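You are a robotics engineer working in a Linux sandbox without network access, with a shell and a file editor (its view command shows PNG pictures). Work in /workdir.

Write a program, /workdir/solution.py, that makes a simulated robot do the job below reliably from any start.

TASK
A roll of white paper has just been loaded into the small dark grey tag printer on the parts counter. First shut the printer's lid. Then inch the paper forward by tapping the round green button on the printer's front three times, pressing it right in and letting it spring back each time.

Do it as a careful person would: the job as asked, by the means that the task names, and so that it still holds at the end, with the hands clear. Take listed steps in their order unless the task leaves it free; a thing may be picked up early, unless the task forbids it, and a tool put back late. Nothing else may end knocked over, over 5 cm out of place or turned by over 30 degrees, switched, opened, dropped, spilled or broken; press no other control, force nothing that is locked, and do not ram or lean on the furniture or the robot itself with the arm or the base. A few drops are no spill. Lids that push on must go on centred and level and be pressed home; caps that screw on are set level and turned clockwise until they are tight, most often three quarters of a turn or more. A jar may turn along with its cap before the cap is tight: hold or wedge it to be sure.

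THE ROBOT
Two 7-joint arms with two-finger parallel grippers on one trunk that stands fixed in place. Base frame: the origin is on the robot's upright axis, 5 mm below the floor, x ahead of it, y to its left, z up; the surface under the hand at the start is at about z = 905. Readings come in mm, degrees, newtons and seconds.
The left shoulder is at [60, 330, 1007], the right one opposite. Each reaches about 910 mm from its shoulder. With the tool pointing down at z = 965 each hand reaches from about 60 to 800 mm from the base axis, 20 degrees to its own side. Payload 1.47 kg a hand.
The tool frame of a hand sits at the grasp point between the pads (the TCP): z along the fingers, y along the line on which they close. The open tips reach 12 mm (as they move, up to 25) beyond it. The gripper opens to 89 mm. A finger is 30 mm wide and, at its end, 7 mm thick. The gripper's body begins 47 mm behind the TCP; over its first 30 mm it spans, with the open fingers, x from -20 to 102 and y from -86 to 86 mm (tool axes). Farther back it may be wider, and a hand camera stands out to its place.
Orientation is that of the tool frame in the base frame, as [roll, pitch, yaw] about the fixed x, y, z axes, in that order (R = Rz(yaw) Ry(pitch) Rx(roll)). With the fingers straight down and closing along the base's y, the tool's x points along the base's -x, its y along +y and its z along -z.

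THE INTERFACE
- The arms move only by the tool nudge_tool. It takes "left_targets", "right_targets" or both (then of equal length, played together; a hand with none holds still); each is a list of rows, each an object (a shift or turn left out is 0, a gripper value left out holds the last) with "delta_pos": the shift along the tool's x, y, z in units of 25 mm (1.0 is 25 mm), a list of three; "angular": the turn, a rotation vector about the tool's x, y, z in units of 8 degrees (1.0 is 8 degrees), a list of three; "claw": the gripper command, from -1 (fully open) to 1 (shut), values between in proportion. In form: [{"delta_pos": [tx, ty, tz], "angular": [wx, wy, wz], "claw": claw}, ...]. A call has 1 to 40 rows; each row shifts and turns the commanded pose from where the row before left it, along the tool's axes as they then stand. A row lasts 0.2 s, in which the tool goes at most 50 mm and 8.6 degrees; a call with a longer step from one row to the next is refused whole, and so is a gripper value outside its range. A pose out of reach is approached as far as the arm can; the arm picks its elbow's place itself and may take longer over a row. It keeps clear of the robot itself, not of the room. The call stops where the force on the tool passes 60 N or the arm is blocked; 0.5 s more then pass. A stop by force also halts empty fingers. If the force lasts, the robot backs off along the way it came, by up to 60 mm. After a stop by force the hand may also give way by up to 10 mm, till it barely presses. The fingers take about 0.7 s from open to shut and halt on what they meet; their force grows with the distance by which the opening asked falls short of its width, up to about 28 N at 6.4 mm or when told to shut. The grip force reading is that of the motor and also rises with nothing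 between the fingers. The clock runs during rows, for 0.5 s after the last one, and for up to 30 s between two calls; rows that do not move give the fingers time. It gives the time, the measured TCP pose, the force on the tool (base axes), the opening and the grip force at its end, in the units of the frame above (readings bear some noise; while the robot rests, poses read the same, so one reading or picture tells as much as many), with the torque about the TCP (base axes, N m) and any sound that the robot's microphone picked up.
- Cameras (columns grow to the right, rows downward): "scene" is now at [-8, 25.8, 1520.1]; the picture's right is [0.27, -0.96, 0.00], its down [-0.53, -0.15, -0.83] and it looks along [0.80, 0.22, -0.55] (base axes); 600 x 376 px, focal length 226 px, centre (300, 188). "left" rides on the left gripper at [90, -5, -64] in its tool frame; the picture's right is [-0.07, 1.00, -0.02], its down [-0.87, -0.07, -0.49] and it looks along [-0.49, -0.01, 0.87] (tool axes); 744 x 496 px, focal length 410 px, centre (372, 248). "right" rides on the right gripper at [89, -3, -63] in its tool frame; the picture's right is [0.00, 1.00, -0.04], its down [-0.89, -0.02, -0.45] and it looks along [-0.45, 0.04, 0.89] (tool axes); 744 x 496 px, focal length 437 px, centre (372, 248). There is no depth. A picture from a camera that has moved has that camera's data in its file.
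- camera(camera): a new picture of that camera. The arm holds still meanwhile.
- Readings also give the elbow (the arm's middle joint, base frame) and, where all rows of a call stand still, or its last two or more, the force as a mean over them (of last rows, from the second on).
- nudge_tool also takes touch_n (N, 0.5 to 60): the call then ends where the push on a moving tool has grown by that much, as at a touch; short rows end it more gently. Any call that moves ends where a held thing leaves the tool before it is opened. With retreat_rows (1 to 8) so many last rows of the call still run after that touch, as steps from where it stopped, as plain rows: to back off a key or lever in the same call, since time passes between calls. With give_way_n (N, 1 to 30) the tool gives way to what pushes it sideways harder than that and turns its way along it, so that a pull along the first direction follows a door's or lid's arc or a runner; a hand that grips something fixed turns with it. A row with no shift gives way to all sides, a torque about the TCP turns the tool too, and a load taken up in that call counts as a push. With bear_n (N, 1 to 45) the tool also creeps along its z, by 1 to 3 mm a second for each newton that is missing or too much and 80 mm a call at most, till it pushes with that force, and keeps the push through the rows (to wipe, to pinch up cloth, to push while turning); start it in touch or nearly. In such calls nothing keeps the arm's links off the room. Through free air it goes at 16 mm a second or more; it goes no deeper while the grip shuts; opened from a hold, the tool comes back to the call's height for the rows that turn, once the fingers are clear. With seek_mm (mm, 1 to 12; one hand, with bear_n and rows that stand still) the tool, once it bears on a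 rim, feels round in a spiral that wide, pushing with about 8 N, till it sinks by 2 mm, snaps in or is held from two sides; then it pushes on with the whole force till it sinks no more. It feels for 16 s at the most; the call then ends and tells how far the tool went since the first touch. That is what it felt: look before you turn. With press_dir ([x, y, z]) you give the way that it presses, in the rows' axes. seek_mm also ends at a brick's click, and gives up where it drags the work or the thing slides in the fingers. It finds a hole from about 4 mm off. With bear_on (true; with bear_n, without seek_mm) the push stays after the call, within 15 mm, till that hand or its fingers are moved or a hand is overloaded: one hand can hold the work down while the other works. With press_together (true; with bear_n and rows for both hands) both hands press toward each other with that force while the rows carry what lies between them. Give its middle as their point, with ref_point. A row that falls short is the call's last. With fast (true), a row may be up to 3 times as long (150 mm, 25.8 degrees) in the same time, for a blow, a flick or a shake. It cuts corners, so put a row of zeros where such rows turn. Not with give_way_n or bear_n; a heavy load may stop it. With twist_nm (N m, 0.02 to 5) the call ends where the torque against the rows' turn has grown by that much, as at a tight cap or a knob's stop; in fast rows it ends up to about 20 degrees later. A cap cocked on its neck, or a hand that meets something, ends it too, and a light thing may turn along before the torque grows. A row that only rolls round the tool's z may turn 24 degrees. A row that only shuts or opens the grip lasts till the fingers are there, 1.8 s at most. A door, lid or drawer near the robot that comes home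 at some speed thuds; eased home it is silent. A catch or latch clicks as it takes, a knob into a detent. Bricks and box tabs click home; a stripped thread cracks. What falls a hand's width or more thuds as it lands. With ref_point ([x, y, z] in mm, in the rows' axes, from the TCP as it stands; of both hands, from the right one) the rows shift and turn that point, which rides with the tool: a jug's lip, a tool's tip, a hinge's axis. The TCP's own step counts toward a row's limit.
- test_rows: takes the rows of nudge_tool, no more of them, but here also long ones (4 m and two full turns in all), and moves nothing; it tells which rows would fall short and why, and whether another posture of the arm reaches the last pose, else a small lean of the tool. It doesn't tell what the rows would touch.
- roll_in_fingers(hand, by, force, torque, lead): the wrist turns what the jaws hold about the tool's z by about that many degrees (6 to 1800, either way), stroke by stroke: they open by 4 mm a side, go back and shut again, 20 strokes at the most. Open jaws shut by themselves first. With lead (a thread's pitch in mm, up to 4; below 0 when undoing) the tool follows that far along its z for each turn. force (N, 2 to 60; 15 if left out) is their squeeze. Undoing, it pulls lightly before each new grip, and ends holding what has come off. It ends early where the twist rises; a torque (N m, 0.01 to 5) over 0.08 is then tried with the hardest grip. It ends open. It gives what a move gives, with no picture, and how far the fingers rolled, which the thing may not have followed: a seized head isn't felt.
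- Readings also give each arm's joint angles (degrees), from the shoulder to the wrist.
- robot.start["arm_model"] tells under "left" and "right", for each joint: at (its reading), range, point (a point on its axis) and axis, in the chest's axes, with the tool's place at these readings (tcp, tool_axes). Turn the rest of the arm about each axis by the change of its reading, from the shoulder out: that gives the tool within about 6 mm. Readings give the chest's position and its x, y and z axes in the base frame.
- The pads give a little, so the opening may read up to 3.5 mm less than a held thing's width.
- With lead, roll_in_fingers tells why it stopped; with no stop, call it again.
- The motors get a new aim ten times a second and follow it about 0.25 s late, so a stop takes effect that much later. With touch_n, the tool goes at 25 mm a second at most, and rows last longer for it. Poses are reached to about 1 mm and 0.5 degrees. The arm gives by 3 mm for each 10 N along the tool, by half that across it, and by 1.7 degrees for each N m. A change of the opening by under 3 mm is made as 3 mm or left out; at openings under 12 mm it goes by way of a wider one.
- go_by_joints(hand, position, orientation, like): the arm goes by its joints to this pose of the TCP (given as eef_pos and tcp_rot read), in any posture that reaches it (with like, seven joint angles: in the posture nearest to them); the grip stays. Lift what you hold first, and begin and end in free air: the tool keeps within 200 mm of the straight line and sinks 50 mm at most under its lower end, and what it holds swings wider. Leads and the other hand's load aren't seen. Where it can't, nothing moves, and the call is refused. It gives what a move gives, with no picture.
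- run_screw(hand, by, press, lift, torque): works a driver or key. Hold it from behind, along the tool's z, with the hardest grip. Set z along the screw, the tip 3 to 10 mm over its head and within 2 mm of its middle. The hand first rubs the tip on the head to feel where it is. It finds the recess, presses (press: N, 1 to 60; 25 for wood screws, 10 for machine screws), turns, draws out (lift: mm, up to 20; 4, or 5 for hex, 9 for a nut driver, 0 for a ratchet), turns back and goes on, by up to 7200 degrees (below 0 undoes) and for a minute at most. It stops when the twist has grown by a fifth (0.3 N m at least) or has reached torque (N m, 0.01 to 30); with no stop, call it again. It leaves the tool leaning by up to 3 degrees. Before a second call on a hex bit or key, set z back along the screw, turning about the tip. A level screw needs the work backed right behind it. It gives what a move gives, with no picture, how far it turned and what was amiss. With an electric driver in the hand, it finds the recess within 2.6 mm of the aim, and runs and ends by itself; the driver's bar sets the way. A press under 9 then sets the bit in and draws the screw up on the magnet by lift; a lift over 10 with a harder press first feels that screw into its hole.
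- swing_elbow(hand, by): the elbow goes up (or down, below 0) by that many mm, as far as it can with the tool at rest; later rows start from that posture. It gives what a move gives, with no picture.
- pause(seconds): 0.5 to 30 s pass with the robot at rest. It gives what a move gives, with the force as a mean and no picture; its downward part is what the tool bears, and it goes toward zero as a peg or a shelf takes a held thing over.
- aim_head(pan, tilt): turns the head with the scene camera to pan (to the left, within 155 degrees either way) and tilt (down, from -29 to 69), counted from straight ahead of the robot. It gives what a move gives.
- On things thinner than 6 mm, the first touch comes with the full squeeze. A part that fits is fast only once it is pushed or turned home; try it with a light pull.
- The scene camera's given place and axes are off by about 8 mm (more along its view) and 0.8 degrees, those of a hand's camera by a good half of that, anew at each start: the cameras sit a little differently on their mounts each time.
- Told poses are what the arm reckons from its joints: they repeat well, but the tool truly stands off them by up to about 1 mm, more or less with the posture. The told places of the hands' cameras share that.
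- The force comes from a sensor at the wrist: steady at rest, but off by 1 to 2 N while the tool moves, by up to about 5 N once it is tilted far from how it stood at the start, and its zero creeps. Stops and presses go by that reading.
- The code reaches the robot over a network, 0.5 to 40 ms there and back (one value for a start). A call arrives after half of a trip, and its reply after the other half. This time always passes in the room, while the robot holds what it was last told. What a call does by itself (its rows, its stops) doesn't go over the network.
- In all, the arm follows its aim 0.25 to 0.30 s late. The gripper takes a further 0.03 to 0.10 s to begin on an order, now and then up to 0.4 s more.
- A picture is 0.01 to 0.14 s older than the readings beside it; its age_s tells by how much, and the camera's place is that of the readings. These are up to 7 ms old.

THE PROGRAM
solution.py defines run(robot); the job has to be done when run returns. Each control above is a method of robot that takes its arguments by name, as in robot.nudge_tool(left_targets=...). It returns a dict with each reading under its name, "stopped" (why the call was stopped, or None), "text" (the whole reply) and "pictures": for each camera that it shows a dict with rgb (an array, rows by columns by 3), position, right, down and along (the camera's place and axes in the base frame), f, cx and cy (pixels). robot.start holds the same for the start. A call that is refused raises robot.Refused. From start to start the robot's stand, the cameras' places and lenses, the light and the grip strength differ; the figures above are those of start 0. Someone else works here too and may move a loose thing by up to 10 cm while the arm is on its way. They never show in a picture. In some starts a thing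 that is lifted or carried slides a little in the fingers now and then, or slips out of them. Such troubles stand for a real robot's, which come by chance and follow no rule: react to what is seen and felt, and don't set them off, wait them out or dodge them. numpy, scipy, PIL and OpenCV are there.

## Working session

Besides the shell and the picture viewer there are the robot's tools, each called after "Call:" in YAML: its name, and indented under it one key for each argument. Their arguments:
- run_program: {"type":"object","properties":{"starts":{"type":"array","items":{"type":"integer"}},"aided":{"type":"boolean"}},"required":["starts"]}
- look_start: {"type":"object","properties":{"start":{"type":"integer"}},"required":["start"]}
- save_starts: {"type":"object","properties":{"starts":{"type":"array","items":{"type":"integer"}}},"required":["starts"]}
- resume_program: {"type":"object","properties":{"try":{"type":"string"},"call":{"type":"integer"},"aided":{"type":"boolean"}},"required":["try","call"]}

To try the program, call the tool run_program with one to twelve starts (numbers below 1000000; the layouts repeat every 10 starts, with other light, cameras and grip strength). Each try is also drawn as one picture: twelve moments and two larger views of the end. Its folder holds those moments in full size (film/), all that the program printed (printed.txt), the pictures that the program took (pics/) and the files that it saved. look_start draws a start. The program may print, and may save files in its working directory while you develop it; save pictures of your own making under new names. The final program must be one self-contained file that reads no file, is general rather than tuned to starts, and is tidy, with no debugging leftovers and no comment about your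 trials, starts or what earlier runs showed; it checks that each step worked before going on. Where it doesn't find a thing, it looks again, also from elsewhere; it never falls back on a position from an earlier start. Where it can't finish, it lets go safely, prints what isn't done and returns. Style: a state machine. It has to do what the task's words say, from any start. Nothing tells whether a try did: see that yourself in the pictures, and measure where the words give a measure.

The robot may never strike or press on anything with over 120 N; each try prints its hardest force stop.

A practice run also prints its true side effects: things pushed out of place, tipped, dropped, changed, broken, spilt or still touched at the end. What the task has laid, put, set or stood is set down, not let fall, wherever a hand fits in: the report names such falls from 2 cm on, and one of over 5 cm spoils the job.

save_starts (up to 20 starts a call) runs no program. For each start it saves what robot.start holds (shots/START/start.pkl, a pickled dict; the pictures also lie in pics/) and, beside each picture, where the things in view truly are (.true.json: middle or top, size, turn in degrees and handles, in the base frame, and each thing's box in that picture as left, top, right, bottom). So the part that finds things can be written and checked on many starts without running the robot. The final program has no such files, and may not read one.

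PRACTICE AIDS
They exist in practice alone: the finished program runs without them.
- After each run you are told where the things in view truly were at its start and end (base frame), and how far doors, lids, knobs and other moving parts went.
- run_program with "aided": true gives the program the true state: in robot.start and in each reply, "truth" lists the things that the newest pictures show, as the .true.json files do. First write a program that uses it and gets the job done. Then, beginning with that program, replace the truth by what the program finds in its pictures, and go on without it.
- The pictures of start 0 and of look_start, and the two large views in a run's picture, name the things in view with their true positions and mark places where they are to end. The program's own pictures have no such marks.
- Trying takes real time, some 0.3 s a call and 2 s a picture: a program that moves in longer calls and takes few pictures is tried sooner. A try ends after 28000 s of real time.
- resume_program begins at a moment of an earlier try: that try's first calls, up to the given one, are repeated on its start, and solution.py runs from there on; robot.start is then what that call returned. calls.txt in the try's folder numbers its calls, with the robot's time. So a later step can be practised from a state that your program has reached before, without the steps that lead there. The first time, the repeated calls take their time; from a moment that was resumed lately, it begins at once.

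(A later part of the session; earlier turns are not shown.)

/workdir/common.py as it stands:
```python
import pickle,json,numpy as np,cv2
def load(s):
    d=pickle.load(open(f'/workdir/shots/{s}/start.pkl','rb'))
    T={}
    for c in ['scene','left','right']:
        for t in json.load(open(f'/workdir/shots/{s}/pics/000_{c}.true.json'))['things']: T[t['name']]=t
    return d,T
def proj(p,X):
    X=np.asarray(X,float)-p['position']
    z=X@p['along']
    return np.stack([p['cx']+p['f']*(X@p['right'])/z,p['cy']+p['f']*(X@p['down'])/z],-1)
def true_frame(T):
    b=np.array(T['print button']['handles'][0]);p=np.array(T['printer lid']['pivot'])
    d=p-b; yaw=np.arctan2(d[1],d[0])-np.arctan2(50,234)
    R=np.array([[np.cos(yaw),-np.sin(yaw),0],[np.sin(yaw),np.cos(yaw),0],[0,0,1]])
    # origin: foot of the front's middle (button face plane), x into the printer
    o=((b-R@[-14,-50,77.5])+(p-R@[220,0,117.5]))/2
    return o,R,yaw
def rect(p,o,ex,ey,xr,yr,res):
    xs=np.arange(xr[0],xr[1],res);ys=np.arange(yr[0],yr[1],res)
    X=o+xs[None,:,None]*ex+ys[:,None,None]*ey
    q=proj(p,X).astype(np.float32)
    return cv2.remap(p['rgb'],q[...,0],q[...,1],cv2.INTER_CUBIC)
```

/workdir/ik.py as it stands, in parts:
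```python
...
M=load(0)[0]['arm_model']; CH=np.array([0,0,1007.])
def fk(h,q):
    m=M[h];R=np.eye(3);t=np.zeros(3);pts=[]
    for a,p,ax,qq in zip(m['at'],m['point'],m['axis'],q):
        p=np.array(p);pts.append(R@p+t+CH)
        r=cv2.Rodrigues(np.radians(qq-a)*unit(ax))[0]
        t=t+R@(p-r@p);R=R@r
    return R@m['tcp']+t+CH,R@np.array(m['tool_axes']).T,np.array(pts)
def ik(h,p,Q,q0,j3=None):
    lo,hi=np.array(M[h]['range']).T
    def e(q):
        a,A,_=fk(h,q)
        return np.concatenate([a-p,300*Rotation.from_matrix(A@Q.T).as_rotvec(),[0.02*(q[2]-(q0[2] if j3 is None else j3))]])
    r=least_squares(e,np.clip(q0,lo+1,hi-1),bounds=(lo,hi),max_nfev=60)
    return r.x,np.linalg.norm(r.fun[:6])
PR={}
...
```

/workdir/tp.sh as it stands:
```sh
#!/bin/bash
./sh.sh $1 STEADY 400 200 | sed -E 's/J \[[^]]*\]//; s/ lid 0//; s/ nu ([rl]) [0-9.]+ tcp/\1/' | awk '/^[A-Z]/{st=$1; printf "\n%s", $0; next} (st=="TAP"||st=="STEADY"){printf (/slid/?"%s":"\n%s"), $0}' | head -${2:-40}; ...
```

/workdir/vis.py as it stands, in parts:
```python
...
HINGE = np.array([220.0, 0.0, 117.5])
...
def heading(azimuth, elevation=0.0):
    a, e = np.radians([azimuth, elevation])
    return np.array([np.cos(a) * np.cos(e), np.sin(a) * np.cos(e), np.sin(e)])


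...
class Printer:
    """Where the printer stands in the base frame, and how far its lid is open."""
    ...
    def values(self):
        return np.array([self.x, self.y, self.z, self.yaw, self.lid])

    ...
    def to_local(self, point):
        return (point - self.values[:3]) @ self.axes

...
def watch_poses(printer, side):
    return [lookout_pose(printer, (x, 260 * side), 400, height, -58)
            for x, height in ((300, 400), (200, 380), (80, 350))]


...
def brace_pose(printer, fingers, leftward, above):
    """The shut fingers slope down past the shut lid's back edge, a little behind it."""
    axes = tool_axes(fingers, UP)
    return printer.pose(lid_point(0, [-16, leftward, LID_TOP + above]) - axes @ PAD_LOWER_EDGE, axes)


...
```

```bash
cd /workdir && cat sh.sh; ./tp.sh 025_start102 75; ./tp.sh 025_start101 70
```

```text
#!/bin/bash
# sh.sh rundir [from-state] [n]
awk -v s="^${2:-SEARCH}" '$0~s{on=1} on' /workdir/runs/$1/log.txt | grep -v -E "camera|test every" | sed -E 's/\[ +/[/g; s/ +/ /g; s/stops so far: [0-9]+//; s/ true \[.*//; s/-0\.0/0/g; s/, the hardest at [0-9]+ N//' | head -${3:-70} | cut -c1-${4:-220}

STEADY
l [238.2 -48.6 154.3] F [0.1 2.1 0.3] Fo [0 1 0]  btn 0
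l [225.4 -47.7 140.2] F [2. 1.1 1.3] Fo [0 1 0]  btn 0 stopped in row 12 (left hand): the force on the tool changed by as much as was asked; the comma
l [224. -48. 139.4] F [8.5 -3.6 6. ] Fo [0 1 0]  btn 0
AIM
TAP
r [-38.2 -44.9 92.4] F [-0.5 1. -0.5] Fo [7 1 6]  btn 0.5 slid [0. -0. 0.]
r [-36.5 -43.6 92.4] F [-0.8 1.2 -0.1] Fo [7 2 6]  btn 2.6 heard: click slid [0.4 -0.6 0. ]
r [-34.6 -44.3 92.6] F [-1.8 1.5 -0.4] Fo [7 2 6]  btn 4.0 slid [0.1 -0. 0. ]
r [-34.5 -44.3 92.7] F [-6. 2.5 -0.4] Fo [7 1 6]  btn 4.0 slid [0.1 -0. 0. ]
r [-34.3 -44.3 92.8] F [-8.7 2.3 -0.1] Fo [7 1 6]  btn 4.0 slid [0.1 -0. 0. ]
r [-34.1 -44.3 92.8] F [-13.6 3.7 0.7] Fo [7 1 6]  btn 4.0 slid [0.1 -0. 0. ]
r [-34.2 -43.8 92.9] F [-15.3 1.7 -0.2] Fo [7 1 6]  btn 4.0 slid [0.1 -0. 0. ]
r [-33.9 -43.5 93. ] F [-18.2 2.1 0.5] Fo [8 1 6]  btn 4.0 slid [0.7 -0.8 0. ]
r [-34.3 -43. 93.4] F [-18.4 0.8 -0.5] Fo [10 0 6]  btn 4.0 slid [2.8 -1.8 0. ]
r [-33.9 -42.8 93.6] F [-20. 2.1 -0.3] Fo [11 0 6]  btn 4.0 slid [4. -2. 0.]
r [-34.1 -43.1 93.7] F [-20.4 1.5 0.2] Fo [11 1 7]  btn 4.0 slid [5.4 -2.1 0. ]
r [-34.2 -42.3 93.6] F [-22.2 1.6 -0.1] Fo [12 1 7]  btn 4.0 slid [6.2 -2.9 0. ]
r [-34.1 -42.8 93.6] F [-19.8 0.1 -0.5] Fo [15 2 7]  btn 4.0 slid [9.6 -2.6 0. ]
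r [-33.8 -42.9 93.7] F [-22.7 1.5 0.1] Fo [15 1 7]  btn 4.0 slid [9.6 -2.6 0. ]
r [-34. -42.3 93.8] F [-22.9 1.6 -0.4] Fo [16 1 7]  btn 4.0 slid [11.4 -3.6 0. ]
r [-33.9 -42.5 94. ] F [-24.3 1.7 -0.9] Fo [18 1 7]  btn 4.0 slid [13.1 -3.7 0. ]
r [-33.5 -42.8 94. ] F [-25.7 1.7 -0.7] Fo [19 1 8]  btn 4.0 slid [14.5 -3.8 0. ]
r [-33.6 -42. 94. ] F [-27.9 2.5 0.5] Fo [19 1 7]  btn 4.0 slid [14.9 -4.7 0. ]
r [-33.4 -42.4 93.9] F [-28.6 1.7 -0.3] Fo [20 1 8]  btn 4.0 slid [16.5 -4.8 0. ]
r [-33.5 -42.1 94. ] F [-27.9 1.8 0.1] Fo [21 1 8]  btn 4.0 slid [18.4 -5.8 0. ]
RECOVER
SEARCH
SURVEY
STEADY
l [237.6 -42.2 154. ] F [-0.4 2. 0.4] Fo [0 1 0]  btn 0
l [224.8 -41.8 140.6] F [1.5 2. 1.5] Fo [0 1 0]  btn 0 stopped in row 11 (left hand): the force on the tool changed by as much as was asked; the comm
l [223.7 -41.1 139.9] F [6.4 -0.4 6.3] Fo [0 1 0]  btn 0
AIM
TAP
r [-38.4 -44.4 91.9] F [-0.3 0.9 -0.2] Fo [6 0 6]  btn 0.4 slid [-0.7 3.5 0. ]
r [-36.4 -44.4 92. ] F [-0.8 1.1 -0.3] Fo [6 0 7]  btn 2.0 slid [-0.8 3.2 0. ]
r [-34.3 -45.8 92.9] F [-1.4 1.4 -0.5] Fo [7 0 6]  btn 4.0 heard: click slid [-0.7 3.5 0. ]
r [-34.1 -45.8 92.9] F [-5.3 1.8 -0.2] Fo [7 0 6]  btn 4.0 slid [-0.7 3.5 0. ]
r [-33.8 -45.8 93. ] F [-11. 3.4 0.7] Fo [7 -1 6]  btn 4.0 slid [-0.7 3.5 0. ]
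r [-34.7 -45. 93.1] F [-11.5 1.8 -0.3] Fo [7 0 6]  btn 4.0 slid [0.2 2.8 0. ]
r [-34. -44.8 93.3] F [-13.5 1.3 -0.8] Fo [8 1 6]  btn 4.0 slid [0.8 2. 0. ]
r [-34.1 -44.4 93.4] F [-15.3 1.7 0.2] Fo [8 1 6]  btn 4.0 slid [1.6 1.2 0. ]
r [-34.1 -44.1 93.9] F [-15.9 1.5 -0.4] Fo [9 1 7]  btn 4.0 slid [3.7 0.3 0. ]
r [-34.3 -44.1 93.9] F [-16.9 1.4 0.1] Fo [10 2 7]  btn 4.0 slid [5.1 0.1 0. ]
r [-33.9 -44.7 94.1] F [-18.7 1.3 -0.4] Fo [12 1 7]  btn 4.0 slid [6.3 -0.1 0. ]
r [-33.8 -44. 94.1] F [-19.1 1.6 -1.1] Fo [12 2 7]  btn 4.0 slid [7.1 -0.8 0. ]
r [-34.1 -43.5 94.4] F [-20.2 1.6 0. ] Fo [13 1 7]  btn 4.0 slid [9. -1.8 0. ]
r [-33.8 -43.1 94.4] F [-21.9 1.6 -0.4] Fo [14 2 7]  btn 4.0 slid [9.8 -2.6 0. ]
r [-33.3 -42.9 94.5] F [-23.1 1.8 -0.3] Fo [16 2 7]  btn 4.0 slid [11.7 -3.5 0. ]
r [-33.8 -43. 94.6] F [-24. 1.8 -0.3] Fo [16 2 7]  btn 4.0 slid [12.9 -3.7 0. ]
r [-34.2 -43.2 94.6] F [-23.9 1.5 -1.2] Fo [18 1 7]  btn 4.0 slid [15.1 -4.6 0. ]
r [-33.3 -43.2 94.7] F [-25.9 2.5 0. ] Fo [19 1 8]  btn 4.0 slid [16. -5.4 0. ]
RECOVER
SEARCH
SURVEY
STEADY
l [240.2 -40.5 166.7] F [-0.1 1.9 0.5] Fo [0 1 0]  btn 0
RECOVER
RECOVER
RECOVER
RECOVER
RECOVER

STEADY
l [239.3 -45.8 154.6] F [-0.2 0.5 0. ] Fo [0 0 1]  btn 0
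l [226. -45.5 140.8] F [1.6 0.5 1.1] Fo [0 0 1]  btn 0 stopped in row 11 (left hand): the force on the tool changed by as much as was asked; the comman
l [224.6 -45.2 140.3] F [10.6 -2.2 6. ] Fo [0 0 1]  btn 0
AIM
TAP
r [-40.1 -46.5 92.1] F [0.2 -0.2 0.8] Fo [8 -2 6]  btn 0 slid [-0. 0. 0.]
r [-39.2 -46.5 92.2] F [-2.5 -0.3 0.7] Fo [9 -2 6]  btn 0 slid [-0. 0. 0.]
r [-39. -46.4 92.2] F [-7. -2.5 2. ] Fo [9 -2 6]  btn 0 slid [-0. 0. 0.]
r [-38.5 -46.5 92.3] F [-9.5 -2.2 1.1] Fo [9 -2 6]  btn 0.4 slid [-0.2 0. 0. ]
r [-37.5 -46.4 92.3] F [-12. -1.3 0.2] Fo [9 -2 6]  btn 0.9 slid [-0.5 0. 0. ]
r [-37.4 -46.3 92.4] F [-13.8 -0.7 0.2] Fo [10 -2 6]  btn 1.2 slid [-0.1 -0.1 0. ]
r [-37.1 -46.2 92.5] F [-17.7 -2.3 2.2] Fo [10 -2 6]  btn 2.0 slid [0. -0.3 0. ]
r [-36.6 -46.4 92.6] F [-18.3 0.3 -0.5] Fo [10 -2 5]  btn 2.1 slid [-0. -0.3 0. ]
r [-36. -46.5 92.5] F [-21.4 -2.5 1.1] Fo [14 -2 5]  btn 2.7 heard: click slid [1.8 -0.3 0. ]
r [-35.7 -46.7 92.5] F [-22.6 -0.5 0.6] Fo [13 -2 5]  btn 2.9 slid [1.7 -0.3 0. ]
r [-35. -46.3 92.5] F [-23.8 -0.9 0.8] Fo [15 -2 5]  btn 3.1 slid [2.3 -0.4 0. ]
r [-35. -46.5 92.6] F [-24.3 0.6 -0.6] Fo [16 -2 5]  btn 3.3 slid [3.3 -0.4 0. ]
r [-34.7 -46.1 92.6] F [-27.6 -2. 2. ] Fo [18 -2 5]  btn 3.8 slid [4.6 -0.6 0. ]
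r [-34.2 -46.1 92.6] F [-28.7 0.1 1. ] Fo [20 -2 5]  btn 4.0 slid [5.1 -0.7 0. ]
r [-34.1 -45.2 92.8] F [-30.8 -0.6 1.6] Fo [22 -2 5]  btn 4.0 slid [6.3 -1.7 0. ]
r [-34.4 -44.6 92.9] F [-36.1 -1.5 0.8] Fo [30 0 5]  btn 4.0 slid [11.7 -1.9 0. ]
r [-34.3 -44.5 93. ] F [-42.3 0.2 0.6] Fo [35 -1 4]  btn 4.0 slid [14.5 -2. 0. ]
r [-34. -44.4 93. ] F [-45. 0.7 1.3] Fo [39 -1 4]  btn 4.0 slid [15.8 -2. 0. ]
r [-46. -43.6 90.6] F [0.6 -0.5 0.1] Fo [5 1 7]  btn 0 slid [0.3 -1.9 0. ]
TAP
r [-36.2 -44.1 91.7] F [-18.9 -3.7 1.2] Fo [11 0 6]  btn 2.2 slid [2.3 -0.3 0. ]
r [-33.9 -43. 92.3] F [-42.7 2.9 0.9] Fo [37 -1 4]  btn 4.0 heard: click slid [15.8 -3. 0. ]
r [-33.9 -42.7 92.4] F [-47.5 0.5 2.6] Fo [41 -1 4]  btn 4.0 slid [17.5 -3.2 0. ]
r [-46.8 -41.3 89.3] F [1.3 -0.6 0.7] Fo [7 1 8]  btn 0 slid [1.5 -2.9 0. ]
TAP
r [-36.2 -42.3 89.5] F [-20.2 -3.5 2. ] Fo [12 0 7]  btn 2.5 heard: click slid [3.8 -1.4 0. ]
r [-33.5 -41.2 90.2] F [-44.8 3.2 -0.9] Fo [41 -1 5]  btn 4.0 slid [18.4 -5.2 0. ]
r [-45.9 -39.5 87.5] F [0.8 -0.1 0.9] Fo [5 2 8]  btn 0 slid [1.1 -4. 0. ]
CLEAR
```

```bash
cd /workdir && cat > t6.py <<'E'
import json,glob,numpy as np
from vis import *
np.set_printoptions(precision=1,suppress=True,linewidth=200)
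def true(s):
    T={}
    for f in glob.glob(f'shots/{s}/pics/*.true.json'):
        t=json.load(open(f)); t=t.get('things',t) if isinstance(t,dict) else t
        T.update({x['name']:x for x in t})
    b = np.array(T['print button']['handles'][0]); p = np.array(T['printer lid']['pivot'])
    d = p - b; yaw = np.degrees(np.arctan2(d[1], d[0]) - np.arctan2(50, 234))
    R = Printer(0, 0, 0, yaw, 0).axes
    return Printer(*(((b - R @ [-14, -50, 77.5]) + (p - R @ HINGE)) / 2), yaw, 0)
if __name__=='__main__':
  S=np.array([60,330,1007.])
  for l in range(10):
    for s in range(l,40,10):
        try: P=true(s)
        except Exception as e: print(s,'?',e); continue
        out=[]
        for sl,pi in ((60,-32),(70,-25),(65,-28)):
            for lw in (-40,):
                p,a=brace_pose(P,heading(-sl,pi),lw,45); out.append(np.linalg.norm(p-250*a[:,2]-S))
        print(s,P.values[:4],np.array(out))
E
python t6.py; grep -n -A12 "^STEADY" runs/025_start102/log.txt | tail -14 | cut -c1-330
```

```text
0 [541.3  43.3 904.5  -2.7] [673.5 686.4 677.2]
10 [541.3  43.3 904.5  -2.7] [673.5 686.4 677.2]
20 [541.3  43.3 904.5  -2.7] [673.5 686.4 677.2]
30 [541.3  43.3 904.5  -2.7] [673.5 686.4 677.2]
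1 [561.9  60.4 890.5   1.5] [673.5 686.2 677.1]
11 [561.9  60.4 890.5   1.5] [673.5 686.2 677.1]
21 [561.9  60.4 890.5   1.5] [673.5 686.2 677.1]
31 [561.9  60.4 890.5   1.5] [673.5 686.2 677.1]
2 [729.1  16.4 894.5  50.8] [687.1 667.4 674.1]
12 [729.1  16.4 894.5  50.8] [687.1 667.4 674.1]
22 [729.1  16.4 894.5  50.8] [687.1 667.4 674.1]
32 [729.1  16.4 894.5  50.8] [687.1 667.4 674.1]
3 [609.6  70.2 909.5   5.4] [711.4 722.6 714.2]
13 [609.6  70.2 909.5   5.4] [711.4 722.6 714.2]
23 [609.6  70.2 909.5   5.4] [711.4 722.6 714.2]
33 [609.6  70.2 909.5   5.4] [711.4 722.6 714.2]
4 [622.3  83.6 900.5   3. ] [725.5 739.2 729.7]
14 [622.3  83.6 900.5   3. ] [725.5 739.2 729.7]
24 [622.3  83.6 900.5   3. ] [725.5 739.2 729.7]
34 [622.3  83.6 900.5   3. ] [725.5 739.2 729.7]
5 [608.1  55.7 895.5  -1.2] [726.5 741.  731.1]
15 [608.1  55.7 895.5  -1.2] [726.5 741.  731.1]
25 [607.9  55.8 895.5  -1. ] [725.7 740.1 730.3]
35 [607.9  55.8 895.5  -1. ] [725.7 740.1 730.3]
6 [641.1  32.9 891.5  45.6] [617.2 600.8 605.7]
16 [641.1  32.9 891.5  45.6] [617.2 600.8 605.7]
26 [641.1  32.9 891.5  45.6] [617.2 600.8 605.7]
36 [641.1  32.9 891.5  45.6] [617.2 600.8 605.7]
7 [596.7  26.  893.5   4.9] [704.1 713.8 706.1]
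17 [596.7  25.1 893.5   5.2] [703.6 713.1 705.5]
27 [596.7  26.  893.5   4.9] [704.1 713.8 706.1]
37 [596.7  26.  893.5   4.9] [704.1 713.8 706.1]
8 [580.7  77.  907.5  -6.8] [714.7 731.8 720.7]
18 [580.7  77.  907.5  -6.8] [714.7 731.8 720.7]
28 [580.7  77.  907.5  -6.8] [714.7 731.8 720.7]
38 [580.7  77.  907.5  -6.8] [714.7 731.8 720.7]
9 [587.9  41.9 902.5  -3.9] [719.5 734.1 724.2]
19 [587.9  41.9 902.5  -3.9] [719.5 734.1 724.2]
29 [587.9  41.9 902.5  -3.9] [719.5 734.1 724.2]
39 [587.9  42.9 902.5  -3.9] [719.3 733.9 724. ]
--
235:STEADY true [726.7  19.  894.5  50.1  -0. ]
236-    test every row is in reach
237-    nu l 209.2 tcp [240.2 -40.5 166.7] F [-0.1  1.9  0.5] Fo [0 1 0] J [0, 54, 18, 52, -36, 17, 21] lid -0.0 btn -0.0
238-RECOVER true [726.7  19.  894.5  50.1  -0. ]
239-    nu l 214.2 tcp [-108.6  154.9  337.9] F [11.1 -0.2 -1.5] Fo [-10   3   1] J [25, -7, 22, 106, -65, 61, 87] lid -0.0 btn -0.0 left hand out of reach, approached as far as the arm can: row 22 (row 22: the arm would meet the other arm; short by 11.0 mm and 1.0 degrees)
240-RECOVER true [726.7  19.  894.5  50.1  -0. ]
241-    nu l 216.1 tcp [-146.3  168.2  353.5] F [ 3.3 11.9  7.2] Fo [-3 -9 -7] J [26, -11, 25, 107, -64, 62, 88] lid -0.0 btn -0.0 left hand out of reach, approached as far as the arm can: row 7 (row 7: the arm would meet the other arm; short by 11.0 mm and 0.0 degrees)
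242-RECOVER true [726.7  19.  894.5  50.1  -0. ]
243-    nu l 218.1 tcp [-150.5  176.3  354.9] F [ 4.5 12.7  8.8] Fo [ -4 -10  -9] J [26, -11, 26, 107, -64, 65, 88] lid -0.0 btn -0.0 left hand out of reach, approached as far as the arm can: row 7 (row 7: the arm would meet the other arm; short by 7.0 mm and 0.0 degrees)
244-RECOVER true [726.7  19.  894.5  50.1  -0. ]
245-    nu l 220.2 tcp [-153.8  178.2  354.9] F [ 5.  15.2 10.2] Fo [ -5 -13 -10] J [26, -11, 27, 107, -64, 66, 88] lid -0.0 btn -0.0 left hand out of reach, approached as far as the arm can: row 8 (row 8: the arm would meet the other arm; short by 14.0 mm and 0.0 degrees)
246-RECOVER true [726.7  19.  894.5  50.1  -0. ]
247-    nu r 221.0 tcp [-270.6  149.1  342.2] F [ -4.9 -12.2 -11.1] Fo [ 5 15 11] J [45, -25, -7, 109, -10, 66, -167] lid -0.0 btn -0.0 right hand out of reach, approached as far as the arm can: row 1 (row 1: the arm would meet the other arm; short by 22.0 mm and 0.0 degrees)
```

```bash
cd /workdir && sed -n 212,237p runs/025_start102/log.txt | sed -E 's/\[ +/[/g; s/ +/ /g' | cut -c1-260; cat ik.py | head -60; cat clr.py
```

```text
 locate 0.40 btn False None 0.3s
 camera 20 left
 locate 0.83 btn False [-0.3 -1.4 0.2 0. 0. ] 0.1s
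SURVEY true [726.7 19. 894.5 50.1 -0. ]
 go l 189.6 tcp [-96.6 397.2 410.7] F [-0.1 0.7 0.2] Fo [0 2 0] J [30, -31, -1, 95, -8, 95, -120] lid -0.0 btn -0.0
 go r 191.7 tcp [-403.6 141.3 410.4] F [0.1 0.7 -0.6] Fo [0 1 0] J [30, -31, 0, 95, -7, 95, -121] lid -0.0 btn -0.0
 slid [0.1 3.6 0. ]
 test every row is in reach
 nu r 193.8 tcp [-268.1 158.3 350.1] F [-0.3 0.9 -0.2] Fo [0 1 0] J [45, -25, -6, 108, -10, 66, -167] lid -0.0 btn -0.0
 slid [0.1 3.6 0. ]
 camera 21 right
 locate 0.78 btn True [-0.6 0.9 0.3 0.2 -0. ] 0.0s
 test every row is in reach
 nu l 195.8 tcp [-12.1 289.7 330.3] F [-0.5 1.2 0.6] Fo [0 1 0] J [43, -31, -18, 117, -16, 55, -170] lid -0.0 btn -0.0
 camera 22 left
 locate 0.88 btn False [1.3 0.9 0.2 0.1 0. ] 0.1s
 test every row is in reach
 nu l 203.5 tcp [-120.4 161.8 346.2] F [10.9 2.7 8.1] Fo [-11 0 -8] J [36, -8, 13, 105, -62, 62, 86] lid -0.0 btn -0.0
 camera 23 left
 locate 0.78 btn True [2.1 -2.1 0.2 0.1 0. ] 0.0s
 calibrate [0.78, 0.88, 0.78] [-2.2 -0.7 0.2 -0.1 0. ] [-0.1 0.1 -0.3 -1.2 1.9 -4.6] [0. -0. -0.1 0.9 -0. -9.6]
 camera 24 right
 locate 0.78 btn True [-1.4 -0.7 0.2 -0.1 -0. ] 0.0s
STEADY true [726.7 19. 894.5 50.1 -0. ]
 test every row is in reach
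 nu l 209.2 tcp [240.2 -40.5 166.7] F [-0.1 1.9 0.5] Fo [0 1 0] J [0, 54, 18, 52, -36, 17, 21] lid -0.0 btn -0.0
from common import *
from vis import *
np.set_printoptions(precision=0,suppress=True,linewidth=200)
M=load(0)[0]['arm_model']; CH=np.array([0,0,1007.])
def fk(h,q):
    m=M[h];R=np.eye(3);t=np.zeros(3);pts=[]
    for a,p,ax,qq in zip(m['at'],m['point'],m['axis'],q):
        p=np.array(p);pts.append(R@p+t+CH)
        r=cv2.Rodrigues(np.radians(qq-a)*unit(ax))[0]
        t=t+R@(p-r@p);R=R@r
    return R@m['tcp']+t+CH,R@np.array(m['tool_axes']).T,np.array(pts)
def ik(h,p,Q,q0,j3=None):
    lo,hi=np.array(M[h]['range']).T
    def e(q):
        a,A,_=fk(h,q)
        return np.concatenate([a-p,300*Rotation.from_matrix(A@Q.T).as_rotvec(),[0.02*(q[2]-(q0[2] if j3 is None else j3))]])
    r=least_squares(e,np.clip(q0,lo+1,hi-1),bounds=(lo,hi),max_nfev=60)
    return r.x,np.linalg.norm(r.fun[:6])
PR={}
for s in range(10):
    d,T=load(s);o,R,yaw=true_frame(T);PR[s]=Printer(*o,np.degrees(yaw),0)
if __name__=='__main__':
    for s in (0,4,8,2,6):
        P=PR[s]
        for az,el in ((-30,-50),(-15,-50),(-30,-60)):
            Q=tool_axes(heading(az,el),np.array([1.,0,0]))
            p=P.to_base(BUTTON_FACE-Q@[12,0,25])
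            for j3 in (-20,0,20,40):
                q,e=ik('right',p,P.axes@Q,np.array([30,10,j3,100,-60,50,90.]))
                pts=fk('right',q)[2]
                print(s,az,el,q,round(e,1),'elbow',P.to_local(pts[3]),'wrist',P.to_local(pts[4]),P.to_local(pts[6]))
import sys,re,glob
from ik import *
def arr(l,k): return np.array(re.search(k+r' \[([^\]]*)\]',l).group(1).replace(',',' ').split(),float)
for g in sys.argv[1:]:
  for d in sorted(glob.glob(f'runs/{g}')):
    best={}
    for l in open(d+'/log.txt'):
        if l[0]!=' ':
            st=l.split()[0]
            if '[' in l: P=Printer(*arr(l,'true'))
            continue
        if ' tcp ' not in l: continue
        h='left' if l.split()[1]=='l' else 'right'
        t,A,pts=fk(h,arr(l,' J'));L=P.to_local(pts)
        seg=np.vstack([np.linspace(L[i],L[j],12) for i,j in ((1,3),(3,4),(4,5),(5,6))])
        near=seg[np.linalg.norm(seg[:,:2]-[20,0],axis=1)<320]
        if len(near):
            m=near[np.argmin(near[:,2])]
            if h not in best or m[2]<best[h][0][2]: best[h]=(m,st,L[3])
    print(d[5:],*[f'{h[0]} lowest {b[0]} {b[1]} elbow {b[2]} |' for h,b in sorted(best.items())])
```

```bash
cd /workdir && cat > t7.py <<'E'
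from ik import *
print(M['left']['range'])
q=[0, 54, 18, 52, -36, 17, 21]
t,A,pts=fk('left',q); print(pts, t, (t-pts[5])@A, np.linalg.norm(pts[5]-pts[1]))
for s in range(10):
    P=PR[s];out=[]
    for sl,pi in ((60,-32),(45,-38),(30,-42)):
        p,a=brace_pose(P,heading(-sl,pi),-40,16)
        q,e=ik('left',p,a,np.array([0, 54, 18, 52, -36, 17, 21.]))
        pts=fk('left',q)[2]
        out.append(f'{q} e{e:.0f} d{np.linalg.norm(pts[5]-pts[1]):.0f}')
    print(s,*out)
E
python t7.py; grep -A4 "^STEADY" runs/025_start10?/log.txt | grep " nu " | cut -c1-200
```

```text
[[-175.0, 175.0], [-116.0, 118.0], [-175.0, 175.0], [-3.0, 181.0], [-175.0, 175.0], [-95.0, 178.0], [-175.0, 175.0]]
[[  60.  330. 1007.]
 [  60.  330. 1007.]
 [ 297.  330. 1179.]
 [ 326.  314. 1139.]
 [ 671.  245. 1128.]
 [ 671.  245. 1128.]
 [ 784.  199. 1140.]] [ 913.  182. 1065.] [ 71.  27. 247.] 628.1169515376282
0 [  8.  41.  18.  66.  46.  38. -74.] e0 d603 [ 11.  38.  18.  72.  25.  25. -46.] e0 d590 [12. 38. 18. 73. -7. 23. -6.] e0 d588
1 [  1.  45.  26.  66.  38.  33. -71.] e0 d603 [  8.  40.  18.  71.  23.  23. -44.] e0 d592 [  9.  40.  18.  72. -10.  22.  -3.] e0 d591
2 [  1.  56.  18.  50. -32.  19.  19.] e0 d631 [ 14.  68.  -3.  23. -19.  41.  28.] e0 d649 [ 21.  68. -31.  23.  -1.  50.  40.] e24 d649
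3 [  5.  56.  20.  43.  32.  42. -61.] e0 d638 [  8.  51.  18.  51.  13.  32. -34.] e0 d630 [ 10.  51.  18.  49. -13.  33.  -2.] e0 d632
4 [  4.  70.  41.  23.   5.  50. -54.] e2 d649 [  8.  57.  18.  41.  14.  37. -38.] e0 d640 [10. 56. 18. 42. -9. 35. -8.] e0 d640
5 [  7.  70.  43.  23.   4.  50. -55.] e2 d649 [ 12.  57.  18.  41.  15.  37. -40.] e0 d640 [ 14.  56.  18.  43.  -8.  35. -10.] e0 d639
6 [ -5.  37.  18.  83. -29.   4.  18.] e0 d561 [ -1.  38.  18.  75. -50.  23.  48.] e0 d584 [  5.  42.  18.  64. -54.  42.  60.] e0 d608
7 [ 10.  55.  18.  47.  34.  37. -61.] e0 d635 [ 12.  52.  18.  53.   9.  28. -30.] e0 d627 [ 14.  53.  18.  49. -18.  32.   4.] e0 d632
8 [  6.  55.  21.  44.  36.  50. -70.] e0 d638 [  9.  47.  18.  56.  25.  36. -50.] e0 d622 [ 11.  45.  18.  60.   2.  30. -19.] e0 d616
9 [ 10.  60.  21.  36.  31.  48. -63.] e0 d645 [ 12.  52.  18.  49.  18.  35. -42.] e0 d632 [ 14.  51.  18.  50.  -6.  32. -10.] e0 d630
runs/025_start101/log.txt-    nu l 72.6 tcp [239.3 -45.8 154.6] F [-0.2  0.5  0. ] Fo [0 0 1] J [15, 43, 2, 64, 59, 41, -78] lid -0.0 btn -0.0
runs/025_start101/log.txt-    nu l 75.3 tcp [226.  -45.5 140.8] F [1.6 0.5 1.1] Fo [0 0 1] J [15, 40, 4, 71, 62, 37, -83] lid -0.0 btn -0.0 stopped in row 11 (left hand): the force on the tool changed
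runs/025_start101/log.txt-    nu l 76.4 tcp [224.6 -45.2 140.3] F [10.6 -2.2  6. ] Fo [0 0 1] J [14, 39, 4, 72, 63, 36, -84] lid -0.0 btn -0.0
runs/025_start102/log.txt-    nu l 77.5 tcp [238.2 -48.6 154.3] F [0.1 2.1 0.3] Fo [0 1 0] J [-3, 60, 31, 46, -47, 23, 23] lid -0.0 btn -0.0
runs/025_start102/log.txt-    nu l 80.4 tcp [225.4 -47.7 140.2] F [2.  1.1 1.3] Fo [0 1 0] J [-3, 58, 28, 52, -49, 19, 29] lid -0.0 btn -0.0 stopped in row 12 (left hand): the force on the tool change
runs/025_start102/log.txt-    nu l 81.6 tcp [224.  -48.  139.4] F [ 8.5 -3.6  6. ] Fo [0 1 0] J [-3, 57, 26, 53, -50, 18, 31] lid -0.0 btn -0.0
runs/025_start102/log.txt-    nu l 143.9 tcp [237.6 -42.2 154. ] F [-0.4  2.   0.4] Fo [0 1 0] J [-2, 57, 25, 50, -40, 20, 22] lid -0.0 btn -0.0
runs/025_start102/log.txt-    nu l 146.7 tcp [224.8 -41.8 140.6] F [1.5 2.  1.5] Fo [0 1 0] J [-1, 54, 21, 56, -42, 16, 27] lid -0.0 btn -0.0 stopped in row 11 (left hand): the force on the tool chang
runs/025_start102/log.txt-    nu l 147.8 tcp [223.7 -41.1 139.9] F [ 6.4 -0.4  6.3] Fo [0 1 0] J [-1, 54, 20, 57, -42, 15, 28] lid -0.0 btn -0.0
runs/025_start102/log.txt-    nu l 209.2 tcp [240.2 -40.5 166.7] F [-0.1  1.9  0.5] Fo [0 1 0] J [0, 54, 18, 52, -36, 17, 21] lid -0.0 btn -0.0
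runs/025_start102/log.txt-    nu l 214.2 tcp [-108.6  154.9  337.9] F [11.1 -0.2 -1.5] Fo [-10   3   1] J [25, -7, 22, 106, -65, 61, 87] lid -0.0 btn -0.0 left hand out of reach, approached as far as 
```

```bash
cd /workdir && cat > t7.py <<'E'
from ik import *
S=np.array([60,330,1007.])
def dist(p,a):
    # wrist lies on a circle of radius 76 round the tool axis, 247 behind the TCP
    c=p-247*a[:,2]; v=S-c; h=v@a[:,2]; r=np.linalg.norm(v-h*a[:,2])
    return np.hypot(h,r-76)
if __name__=='__main__':
  for slope in (51,45):
    V=[(sl,-np.degrees(np.arctan(np.tan(np.radians(slope))*np.cos(np.radians(sl))))) for sl in (30,38,45,52,60,68)]
    print(slope,np.array(V).ravel())
    for s in range(10):
        print(' ',s,np.array([649-dist(*brace_pose(PR[s],heading(-sl,pi),-40,16)) for sl,pi in V]))
E
python t7.py; python summ.py '01[0-9]_*' '02[01]_*' 2>/dev/null | grep -oE "^[0-9_a-z]+|[0-9.]+@[0-9]+N" | tr '\n' ' ' | sed -E 's/ (0[0-9][0-9]_)/\n\1/g' | awk '{printf "%s %s; ", substr($1,10), $2}'
```

```text
51 [ 30. -47.  38. -44.  45. -41.  52. -37.  60. -32.  68. -25.]
  0 [46. 50. 53. 54. 53. 46.]
  1 [42. 47. 50. 52. 51. 45.]
  2 [-42. -24.  -8.   7.  22.  33.]
  3 [ 2.  7. 11. 13. 13.  8.]
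  4 [-6. -2.  0.  1. -1. -8.]
  5 [-5. -1.  1.  1. -2. -9.]
  6 [ 34.  51.  66.  80.  94. 104.]
  7 [ 3.  9. 13. 16. 17. 14.]
  8 [18. 20. 20. 19. 14.  4.]
  9 [ 3.  7.  9.  9.  6. -1.]
45 [ 30. -41.  38. -38.  45. -35.  52. -32.  60. -27.  68. -21.]
  0 [65. 68. 69. 68. 63. 53.]
  1 [61. 65. 66. 65. 61. 51.]
  2 [-26.  -7.   7.  20.  31.  38.]
  3 [21. 25. 27. 27. 23. 15.]
  4 [13. 15. 16. 14.  9. -1.]
  5 [14. 16. 16. 14.  8. -3.]
  6 [ 52.  69.  82.  93. 103. 109.]
  7 [21. 26. 29. 30. 27. 20.]
  8 [37. 37. 36. 32. 23. 10.]
  9 [22. 24. 24. 22. 16.  5.]
```

```bash
cd /workdir && for d in runs/01[2-9]_* runs/02[0-1]_*; do python summ.py $(basename $d) 2>/dev/null | grep -oE "^[0-9_a-z]+|[0-9.a-zA-Z]+@[0-9]+N" | head -2 | tr '\n' ' '; echo -n "; "; done; echo; cat > t8.py <<'E'
from t7 import *
for slope in (40,35):
    V=[(sl,-np.degrees(np.arctan(np.tan(np.radians(slope))*np.cos(np.radians(sl))))) for sl in (20,30,38,45,52,60)]
    print(slope,np.array(V).ravel())
    for s in range(10):
        print(' ',s,np.array([649-dist(*brace_pose(PR[s],heading(-sl,pi),-40,16)) for sl,pi in V]))
E
python t8.py
```

```text
012_start12 ; 012_start7 ; ; ; 015_start12 4.0@19N ; 015_start7 4.0@29N ; 016_start20 4.0@9N ; 016_start21 4.0@6N ; 016_start22 4.0@14N ; 016_start23 4.0@11N ; 016_start24 4.0@10N ; 017_start25 4.0@10N ; 018_start20 4.0@4N ; 018_start26 4.0@11N ; 018_start27 4.0@5N ; 018_start28 4.0@6N ; 018_start29 4.0@12N ; ; ; ; ; ; ; ; ; ; ; 020_start101 4.0@34N ; 021_start101 ; 021_start102 ; 021_start106 ; 
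40 [ 20. -38.  30. -36.  38. -33.  45. -31.  52. -27.  60. -23.]
  0 [74. 79. 81. 80. 77. 70.]
  1 [70. 75. 77. 77. 74. 67.]
  2 [-37. -13.   4.  17.  28.  36.]
  3 [29. 35. 38. 38. 36. 30.]
  4 [22. 26. 27. 27. 23. 16.]
  5 [23. 27. 28. 26. 23. 14.]
  6 [ 42.  65.  81.  92. 102. 109.]
  7 [28. 35. 38. 39. 38. 34.]
  8 [49. 51. 50. 46. 41. 30.]
  9 [32. 36. 36. 35. 31. 23.]
35 [ 20. -33.  30. -31.  38. -29.  45. -26.  52. -23.  60. -19.]
  0 [87. 91. 91. 89. 84. 75.]
  1 [82. 86. 87. 85. 81. 72.]
  2 [-27.  -2.  14.  26.  34.  40.]
  3 [42. 46. 48. 47. 43. 35.]
  4 [34. 37. 37. 35. 30. 21.]
  5 [35. 38. 37. 35. 30. 19.]
  6 [ 53.  76.  91. 101. 108. 112.]
  7 [40. 46. 48. 48. 45. 39.]
  8 [62. 62. 60. 55. 48. 35.]
  9 [45. 47. 46. 44. 38. 28.]
```

```bash
cd /workdir && cat > t9.py <<'E'
from ik import *
import collections
R=collections.defaultdict(list)
for s in range(40):
    d,T=load(s);P=PR[s%10]
    for n,t in T.items():
        if 'print' in n: continue
        c=t.get('middle') or t.get('top')
        if c is None: continue
        L=P.to_local(np.array(c)); sz=t.get('size',[0,0,0])
        top=L[2]+(sz[2]/2 if 'middle' in t else 0)
        if top>100: R[n].append((s,*L[:2].round().astype(int).tolist(),int(top),*np.round(sz[:2]).astype(int).tolist()))
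for n,v in R.items():
    v=[x for x in v if x[2]>-60]
    print(n,len(v),sorted(v,key=lambda x:x[2])[:10])
for s in (1,3,5,2,6):
    P=PR[s];p,a=brace_pose(P,heading(-52,-27),-40,0)
    q,e=ik('left',p,a,np.array([0, 54, 18, 52, 0, 17, -21.]))
    print(s,q,*P.to_local(fk('left',q)[2])[[2,3,5,6]])
E
python t9.py
```

```text
1 [  7.  40.  18.  74.  62.  22. -85.] [-307.  253.  339.] [-272.  231.  307.] [ 41.  86. 244.] [156.  62. 206.]
3 [  6.  49.  18.  60.  47.  25. -70.] [-307.  265.  291.] [-278.  243.  253.] [ 39.  95. 227.] [156.  62. 206.]
5 [  9.  54.  18.  52.  46.  30. -72.] [-318.  230.  283.] [-292.  210.  243.] [ 39.  94. 229.] [156.  62. 206.]
2 [  4.  55.  10.  53. -55.  14.  50.] [-41. 520. 280.] [-32. 491. 238.] [136. 184. 207.] [156.  62. 206.]
6 [ 26.  38. -14.  87.  25.  -8. -14.] [-136.  452.  346.] [-111.  418.  314.] [ 68. 145. 184.] [156.  62. 206.]
```

View /workdir/start0/pics/000_scene.png

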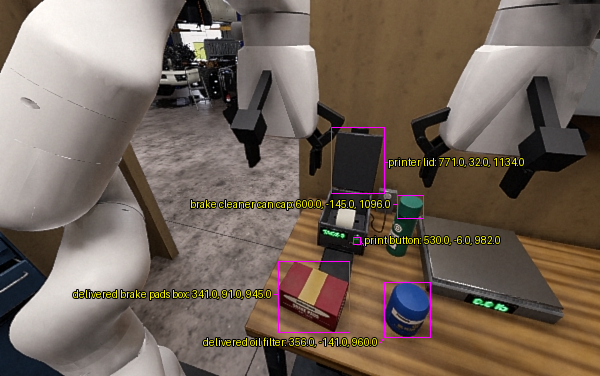

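```bash
cd /workdir && cat > t9.py <<'E'
from ik import *
import collections
R=collections.defaultdict(set)
for s in range(40):
    d,T=load(s);P=PR[s%10]
    for n,t in T.items():
        if s==0: print(n,str(t)[:230])
        if 'print' in n: continue
        c=[v for k,v in t.items() if k not in('size','box') and isinstance(v,list) and len(v)==3][0]
        L=P.to_local(np.array(c))
        R[n].add((s%10,*(10*(L/10).round()).astype(int).tolist()))
for n,v in R.items(): print(n,sorted(v))
E
python t9.py | cut -c1-600
```

```text
printer lid {'name': 'printer lid', 'centre': [771.0, 32.0, 1134.0], 'handles': [[783.0, 32.0, 1251.0]], 'moves': 'turns', 'axis': [0.05, 1.0, 0.0], 'pivot': [761.0, 33.0, 1022.0], 'now': 95.0, 'shut_open': [0.0, 95.0], 'box': [406, 463, 530,
print button {'name': 'print button', 'centre': [530.0, -6.0, 982.0], 'handles': [[525.0, -6.0, 982.0]], 'moves': 'slides', 'axis': [1.0, -0.05, 0.0], 'now': -0.0, 'shut_open': [0.0, 4.0], 'box': [433, 306, 451, 321]}
brake cleaner can cap {'name': 'brake cleaner can cap', 'centre': [600.0, -145.0, 1096.0], 'size': [64.0, 64.0, 40.0], 'yaw': 173.0, 'tilt': 0, 'foot_top_z': [1076.0, 1116.0], 'box': [298, 395, 360, 466]}
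delivered oil filter {'name': 'delivered oil filter', 'centre': [356.0, -141.0, 960.0], 'size': [86.0, 84.0, 110.0], 'yaw': -90.0, 'tilt': 0, 'foot_top_z': [905.0, 1015.0], 'box': [286, 126, 369, 224]}
delivered brake pads box {'name': 'delivered brake pads box', 'centre': [341.0, 91.0, 945.0], 'size': [159.0, 96.0, 79.0], 'yaw': -101.0, 'tilt': 0, 'foot_top_z': [905.0, 984.0], 'box': [448, 94, 632, 217]}
brake cleaner can cap [(0, 70, -190, 190), (6, -170, -100, 190)]
delivered oil filter [(0, -180, -190, 60), (1, -220, -150, 60), (3, -200, -190, 50), (4, -190, -250, 50), (5, -220, -250, 50), (7, -240, -180, 50), (8, -160, -170, 50), (9, -200, -160, 60)]
delivered brake pads box [(0, -200, 40, 40), (1, -220, 20, 40), (2, -200, 70, 40), (3, -220, 0, 40), (4, -230, 50, 40), (5, -240, 60, 40), (6, -240, 50, 40), (7, -230, 10, 40), (8, -220, 60, 40), (9, -240, 10, 40)]
scale pan [(0, 70, -410, 60), (3, 40, -350, 60), (5, 70, -330, 60), (8, 80, -380, 60)]
penetrant can cap [(4, -60, -180, 190), (9, -30, -170, 190)]
penetrant can [(4, -60, -180, 100), (9, -30, -170, 100)]
core scale [(0, 70, -410, 30), (8, 80, -380, 20)]
brake cleaner can [(0, 70, -190, 100), (6, -170, -100, 100)]
```

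```bash
cd /workdir && python - <<'E'
from PIL import Image
import glob
ims=[]
for s in (2,12,22,6,16,26):
    f=sorted(glob.glob(f'shots/{s}/pics/*scene.png'))[0]
    ims.append(Image.open(f).crop((130,110,480,340)))
W=Image.new('RGB',(1050,460))
for i,m in enumerate(ims): W.paste(m,(350*(i%3),230*(i//3)))
W.save('/tmp/m.png')
E
```

```text
(no output)
```

View /tmp/m.png

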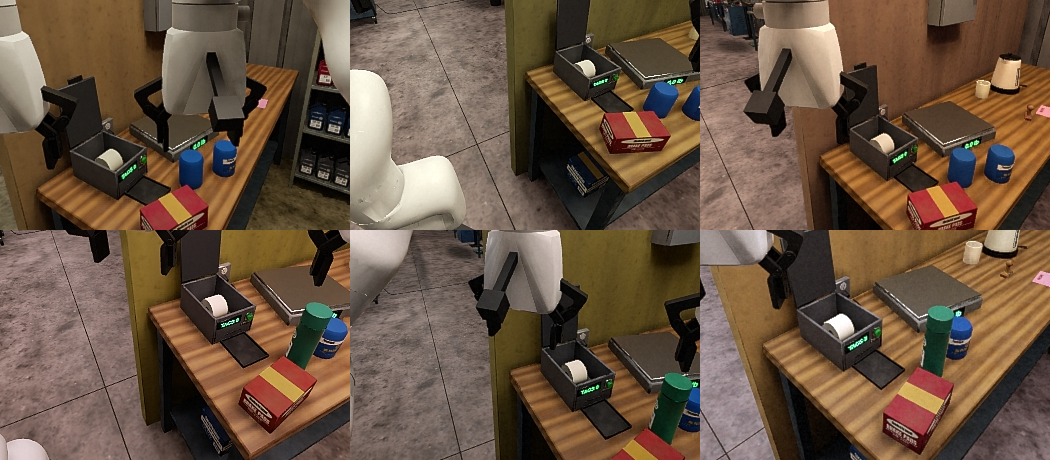

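```bash
cd /workdir && grep -h -A2 -E "^(CLEAR|RECOVER)" runs/024_start102/log.txt | sed -E 's/\[ +/[/g; s/ +/ /g' | cut -c1-260 | head -6; cat > t10.py <<'E'
from ik import *
for s in (0,4,8,2,6):
    P=PR[s]
    W=watch_poses(P,-1)
    print(s,'watch',*[w[0] for w in W])
    for n,f in (('facing',facing_poses),('flank',flank_poses)):
        print('   ',n,*[f'{p[0]} {np.array([np.linalg.norm(p[0]-w[0]) for w in W])}' for p in f(P,1)])
E
python t10.py; python summ.py '016_*' '017_*' '018_*' | sed -E 's/hook.*\|//' | cut -c1-200
```

```text
RECOVER true [729.3 16.7 894.5 50.6 -0. ]
 nu l 76.8 tcp [-28.6 233.5 337.3] F [0.2 1.8 0.4] Fo [0 1 0] J [-27, -42, 45, 134, 27, 11, 1] lid -0.0 btn -0.0
SEARCH true [729.3 16.7 894.5 50.6 -0. ]
--
RECOVER true [729.3 16.7 894.5 50.6 -0. ]
SEARCH true [729.3 16.7 894.5 50.6 -0. ]
0 watch [ 340. -225. 1304.] [ 310. -186. 1284.] [ 288. -149. 1254.]
    facing [ 335.   85. 1234.] [317. 276. 239.] [ 347.  137. 1234.] [369. 329. 293.] [ 368.  186. 1234.] [417. 379. 345.]
    flank [ 523.  284. 1244.] [544. 517. 493.] [ 471.  257. 1244.] [503. 473. 446.] [ 419.  209. 1244.] [445. 411. 382.]
4 watch [ 414. -166. 1300.] [ 390. -133. 1280.] [ 371. -102. 1250.]
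    facing [ 413.  104. 1230.] [279. 244. 212.] [ 419.  153. 1230.] [326. 292. 260.] [ 433.  201. 1230.] [374. 341. 310.]
    flank [ 580.  322. 1240.] [519. 495. 473.] [ 532.  289. 1240.] [474. 448. 423.] [ 484.  237. 1240.] [413. 384. 357.]
8 watch [ 376. -195. 1308.] [ 349. -159. 1288.] [ 328. -125. 1258.]
    facing [ 371.   94. 1238.] [298. 259. 225.] [ 380.  145. 1238.] [347. 310. 276.] [ 398.  194. 1238.] [396. 360. 327.]
    flank [ 579.  319. 1248.] [556. 532. 510.] [ 526.  295. 1248.] [516. 489. 465.] [ 470.  251. 1248.] [460. 430. 403.]
2 watch [ 467. -140. 1294.] [ 449. -111. 1274.] [ 434.  -84. 1244.]
    facing [ 482.  106. 1224.] [255. 225. 197.] [ 487.  149. 1224.] [298. 268. 240.] [ 499.  194. 1224.] [342. 313. 286.]
    flank [ 524.  145. 1234.] [296. 270. 246.] [ 516.   87. 1234.] [239. 213. 190.] [ 523.   17. 1234.] [176. 153. 135.]
6 watch [ 412. -161. 1292.] [ 385. -128. 1272.] [ 365.  -96. 1242.]
    facing [ 401.  112. 1222.] [282. 246. 212.] [ 406.  162. 1222.] [331. 295. 262.] [ 420.  212. 1222.] [379. 345. 313.]
    flank [ 449.  179. 1232.] [348. 316. 288.] [ 435.  123. 1232.] [291. 259. 230.] [ 436.   52. 1232.] [223. 191. 164.]
016_start20  LATCH:click TAP:click TAP:click TAP:click
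016_start21  LATCH:click TAP:click TAP:click TAP:click
016_start22  LATCH:click TAP:click TAP:click TAP:click
016_start23  LATCH:click TAP:click TAP:click TAP:click
016_start24  LATCH:click TAP:click TAP:click TAP:click
017_start25  LATCH:click TAP:click TAP:click TAP:click
018_start20  LATCH:click TAP:click TAP:click TAP:click
018_start26  LATCH:click TAP:click TAP:click TAP:click
018_start27  LATCH:click TAP:click TAP:click TAP:click
018_start28  LATCH:click TAP:click TAP:click TAP:click
018_start29  LATCH:click TAP:click TAP:click TAP:click
```

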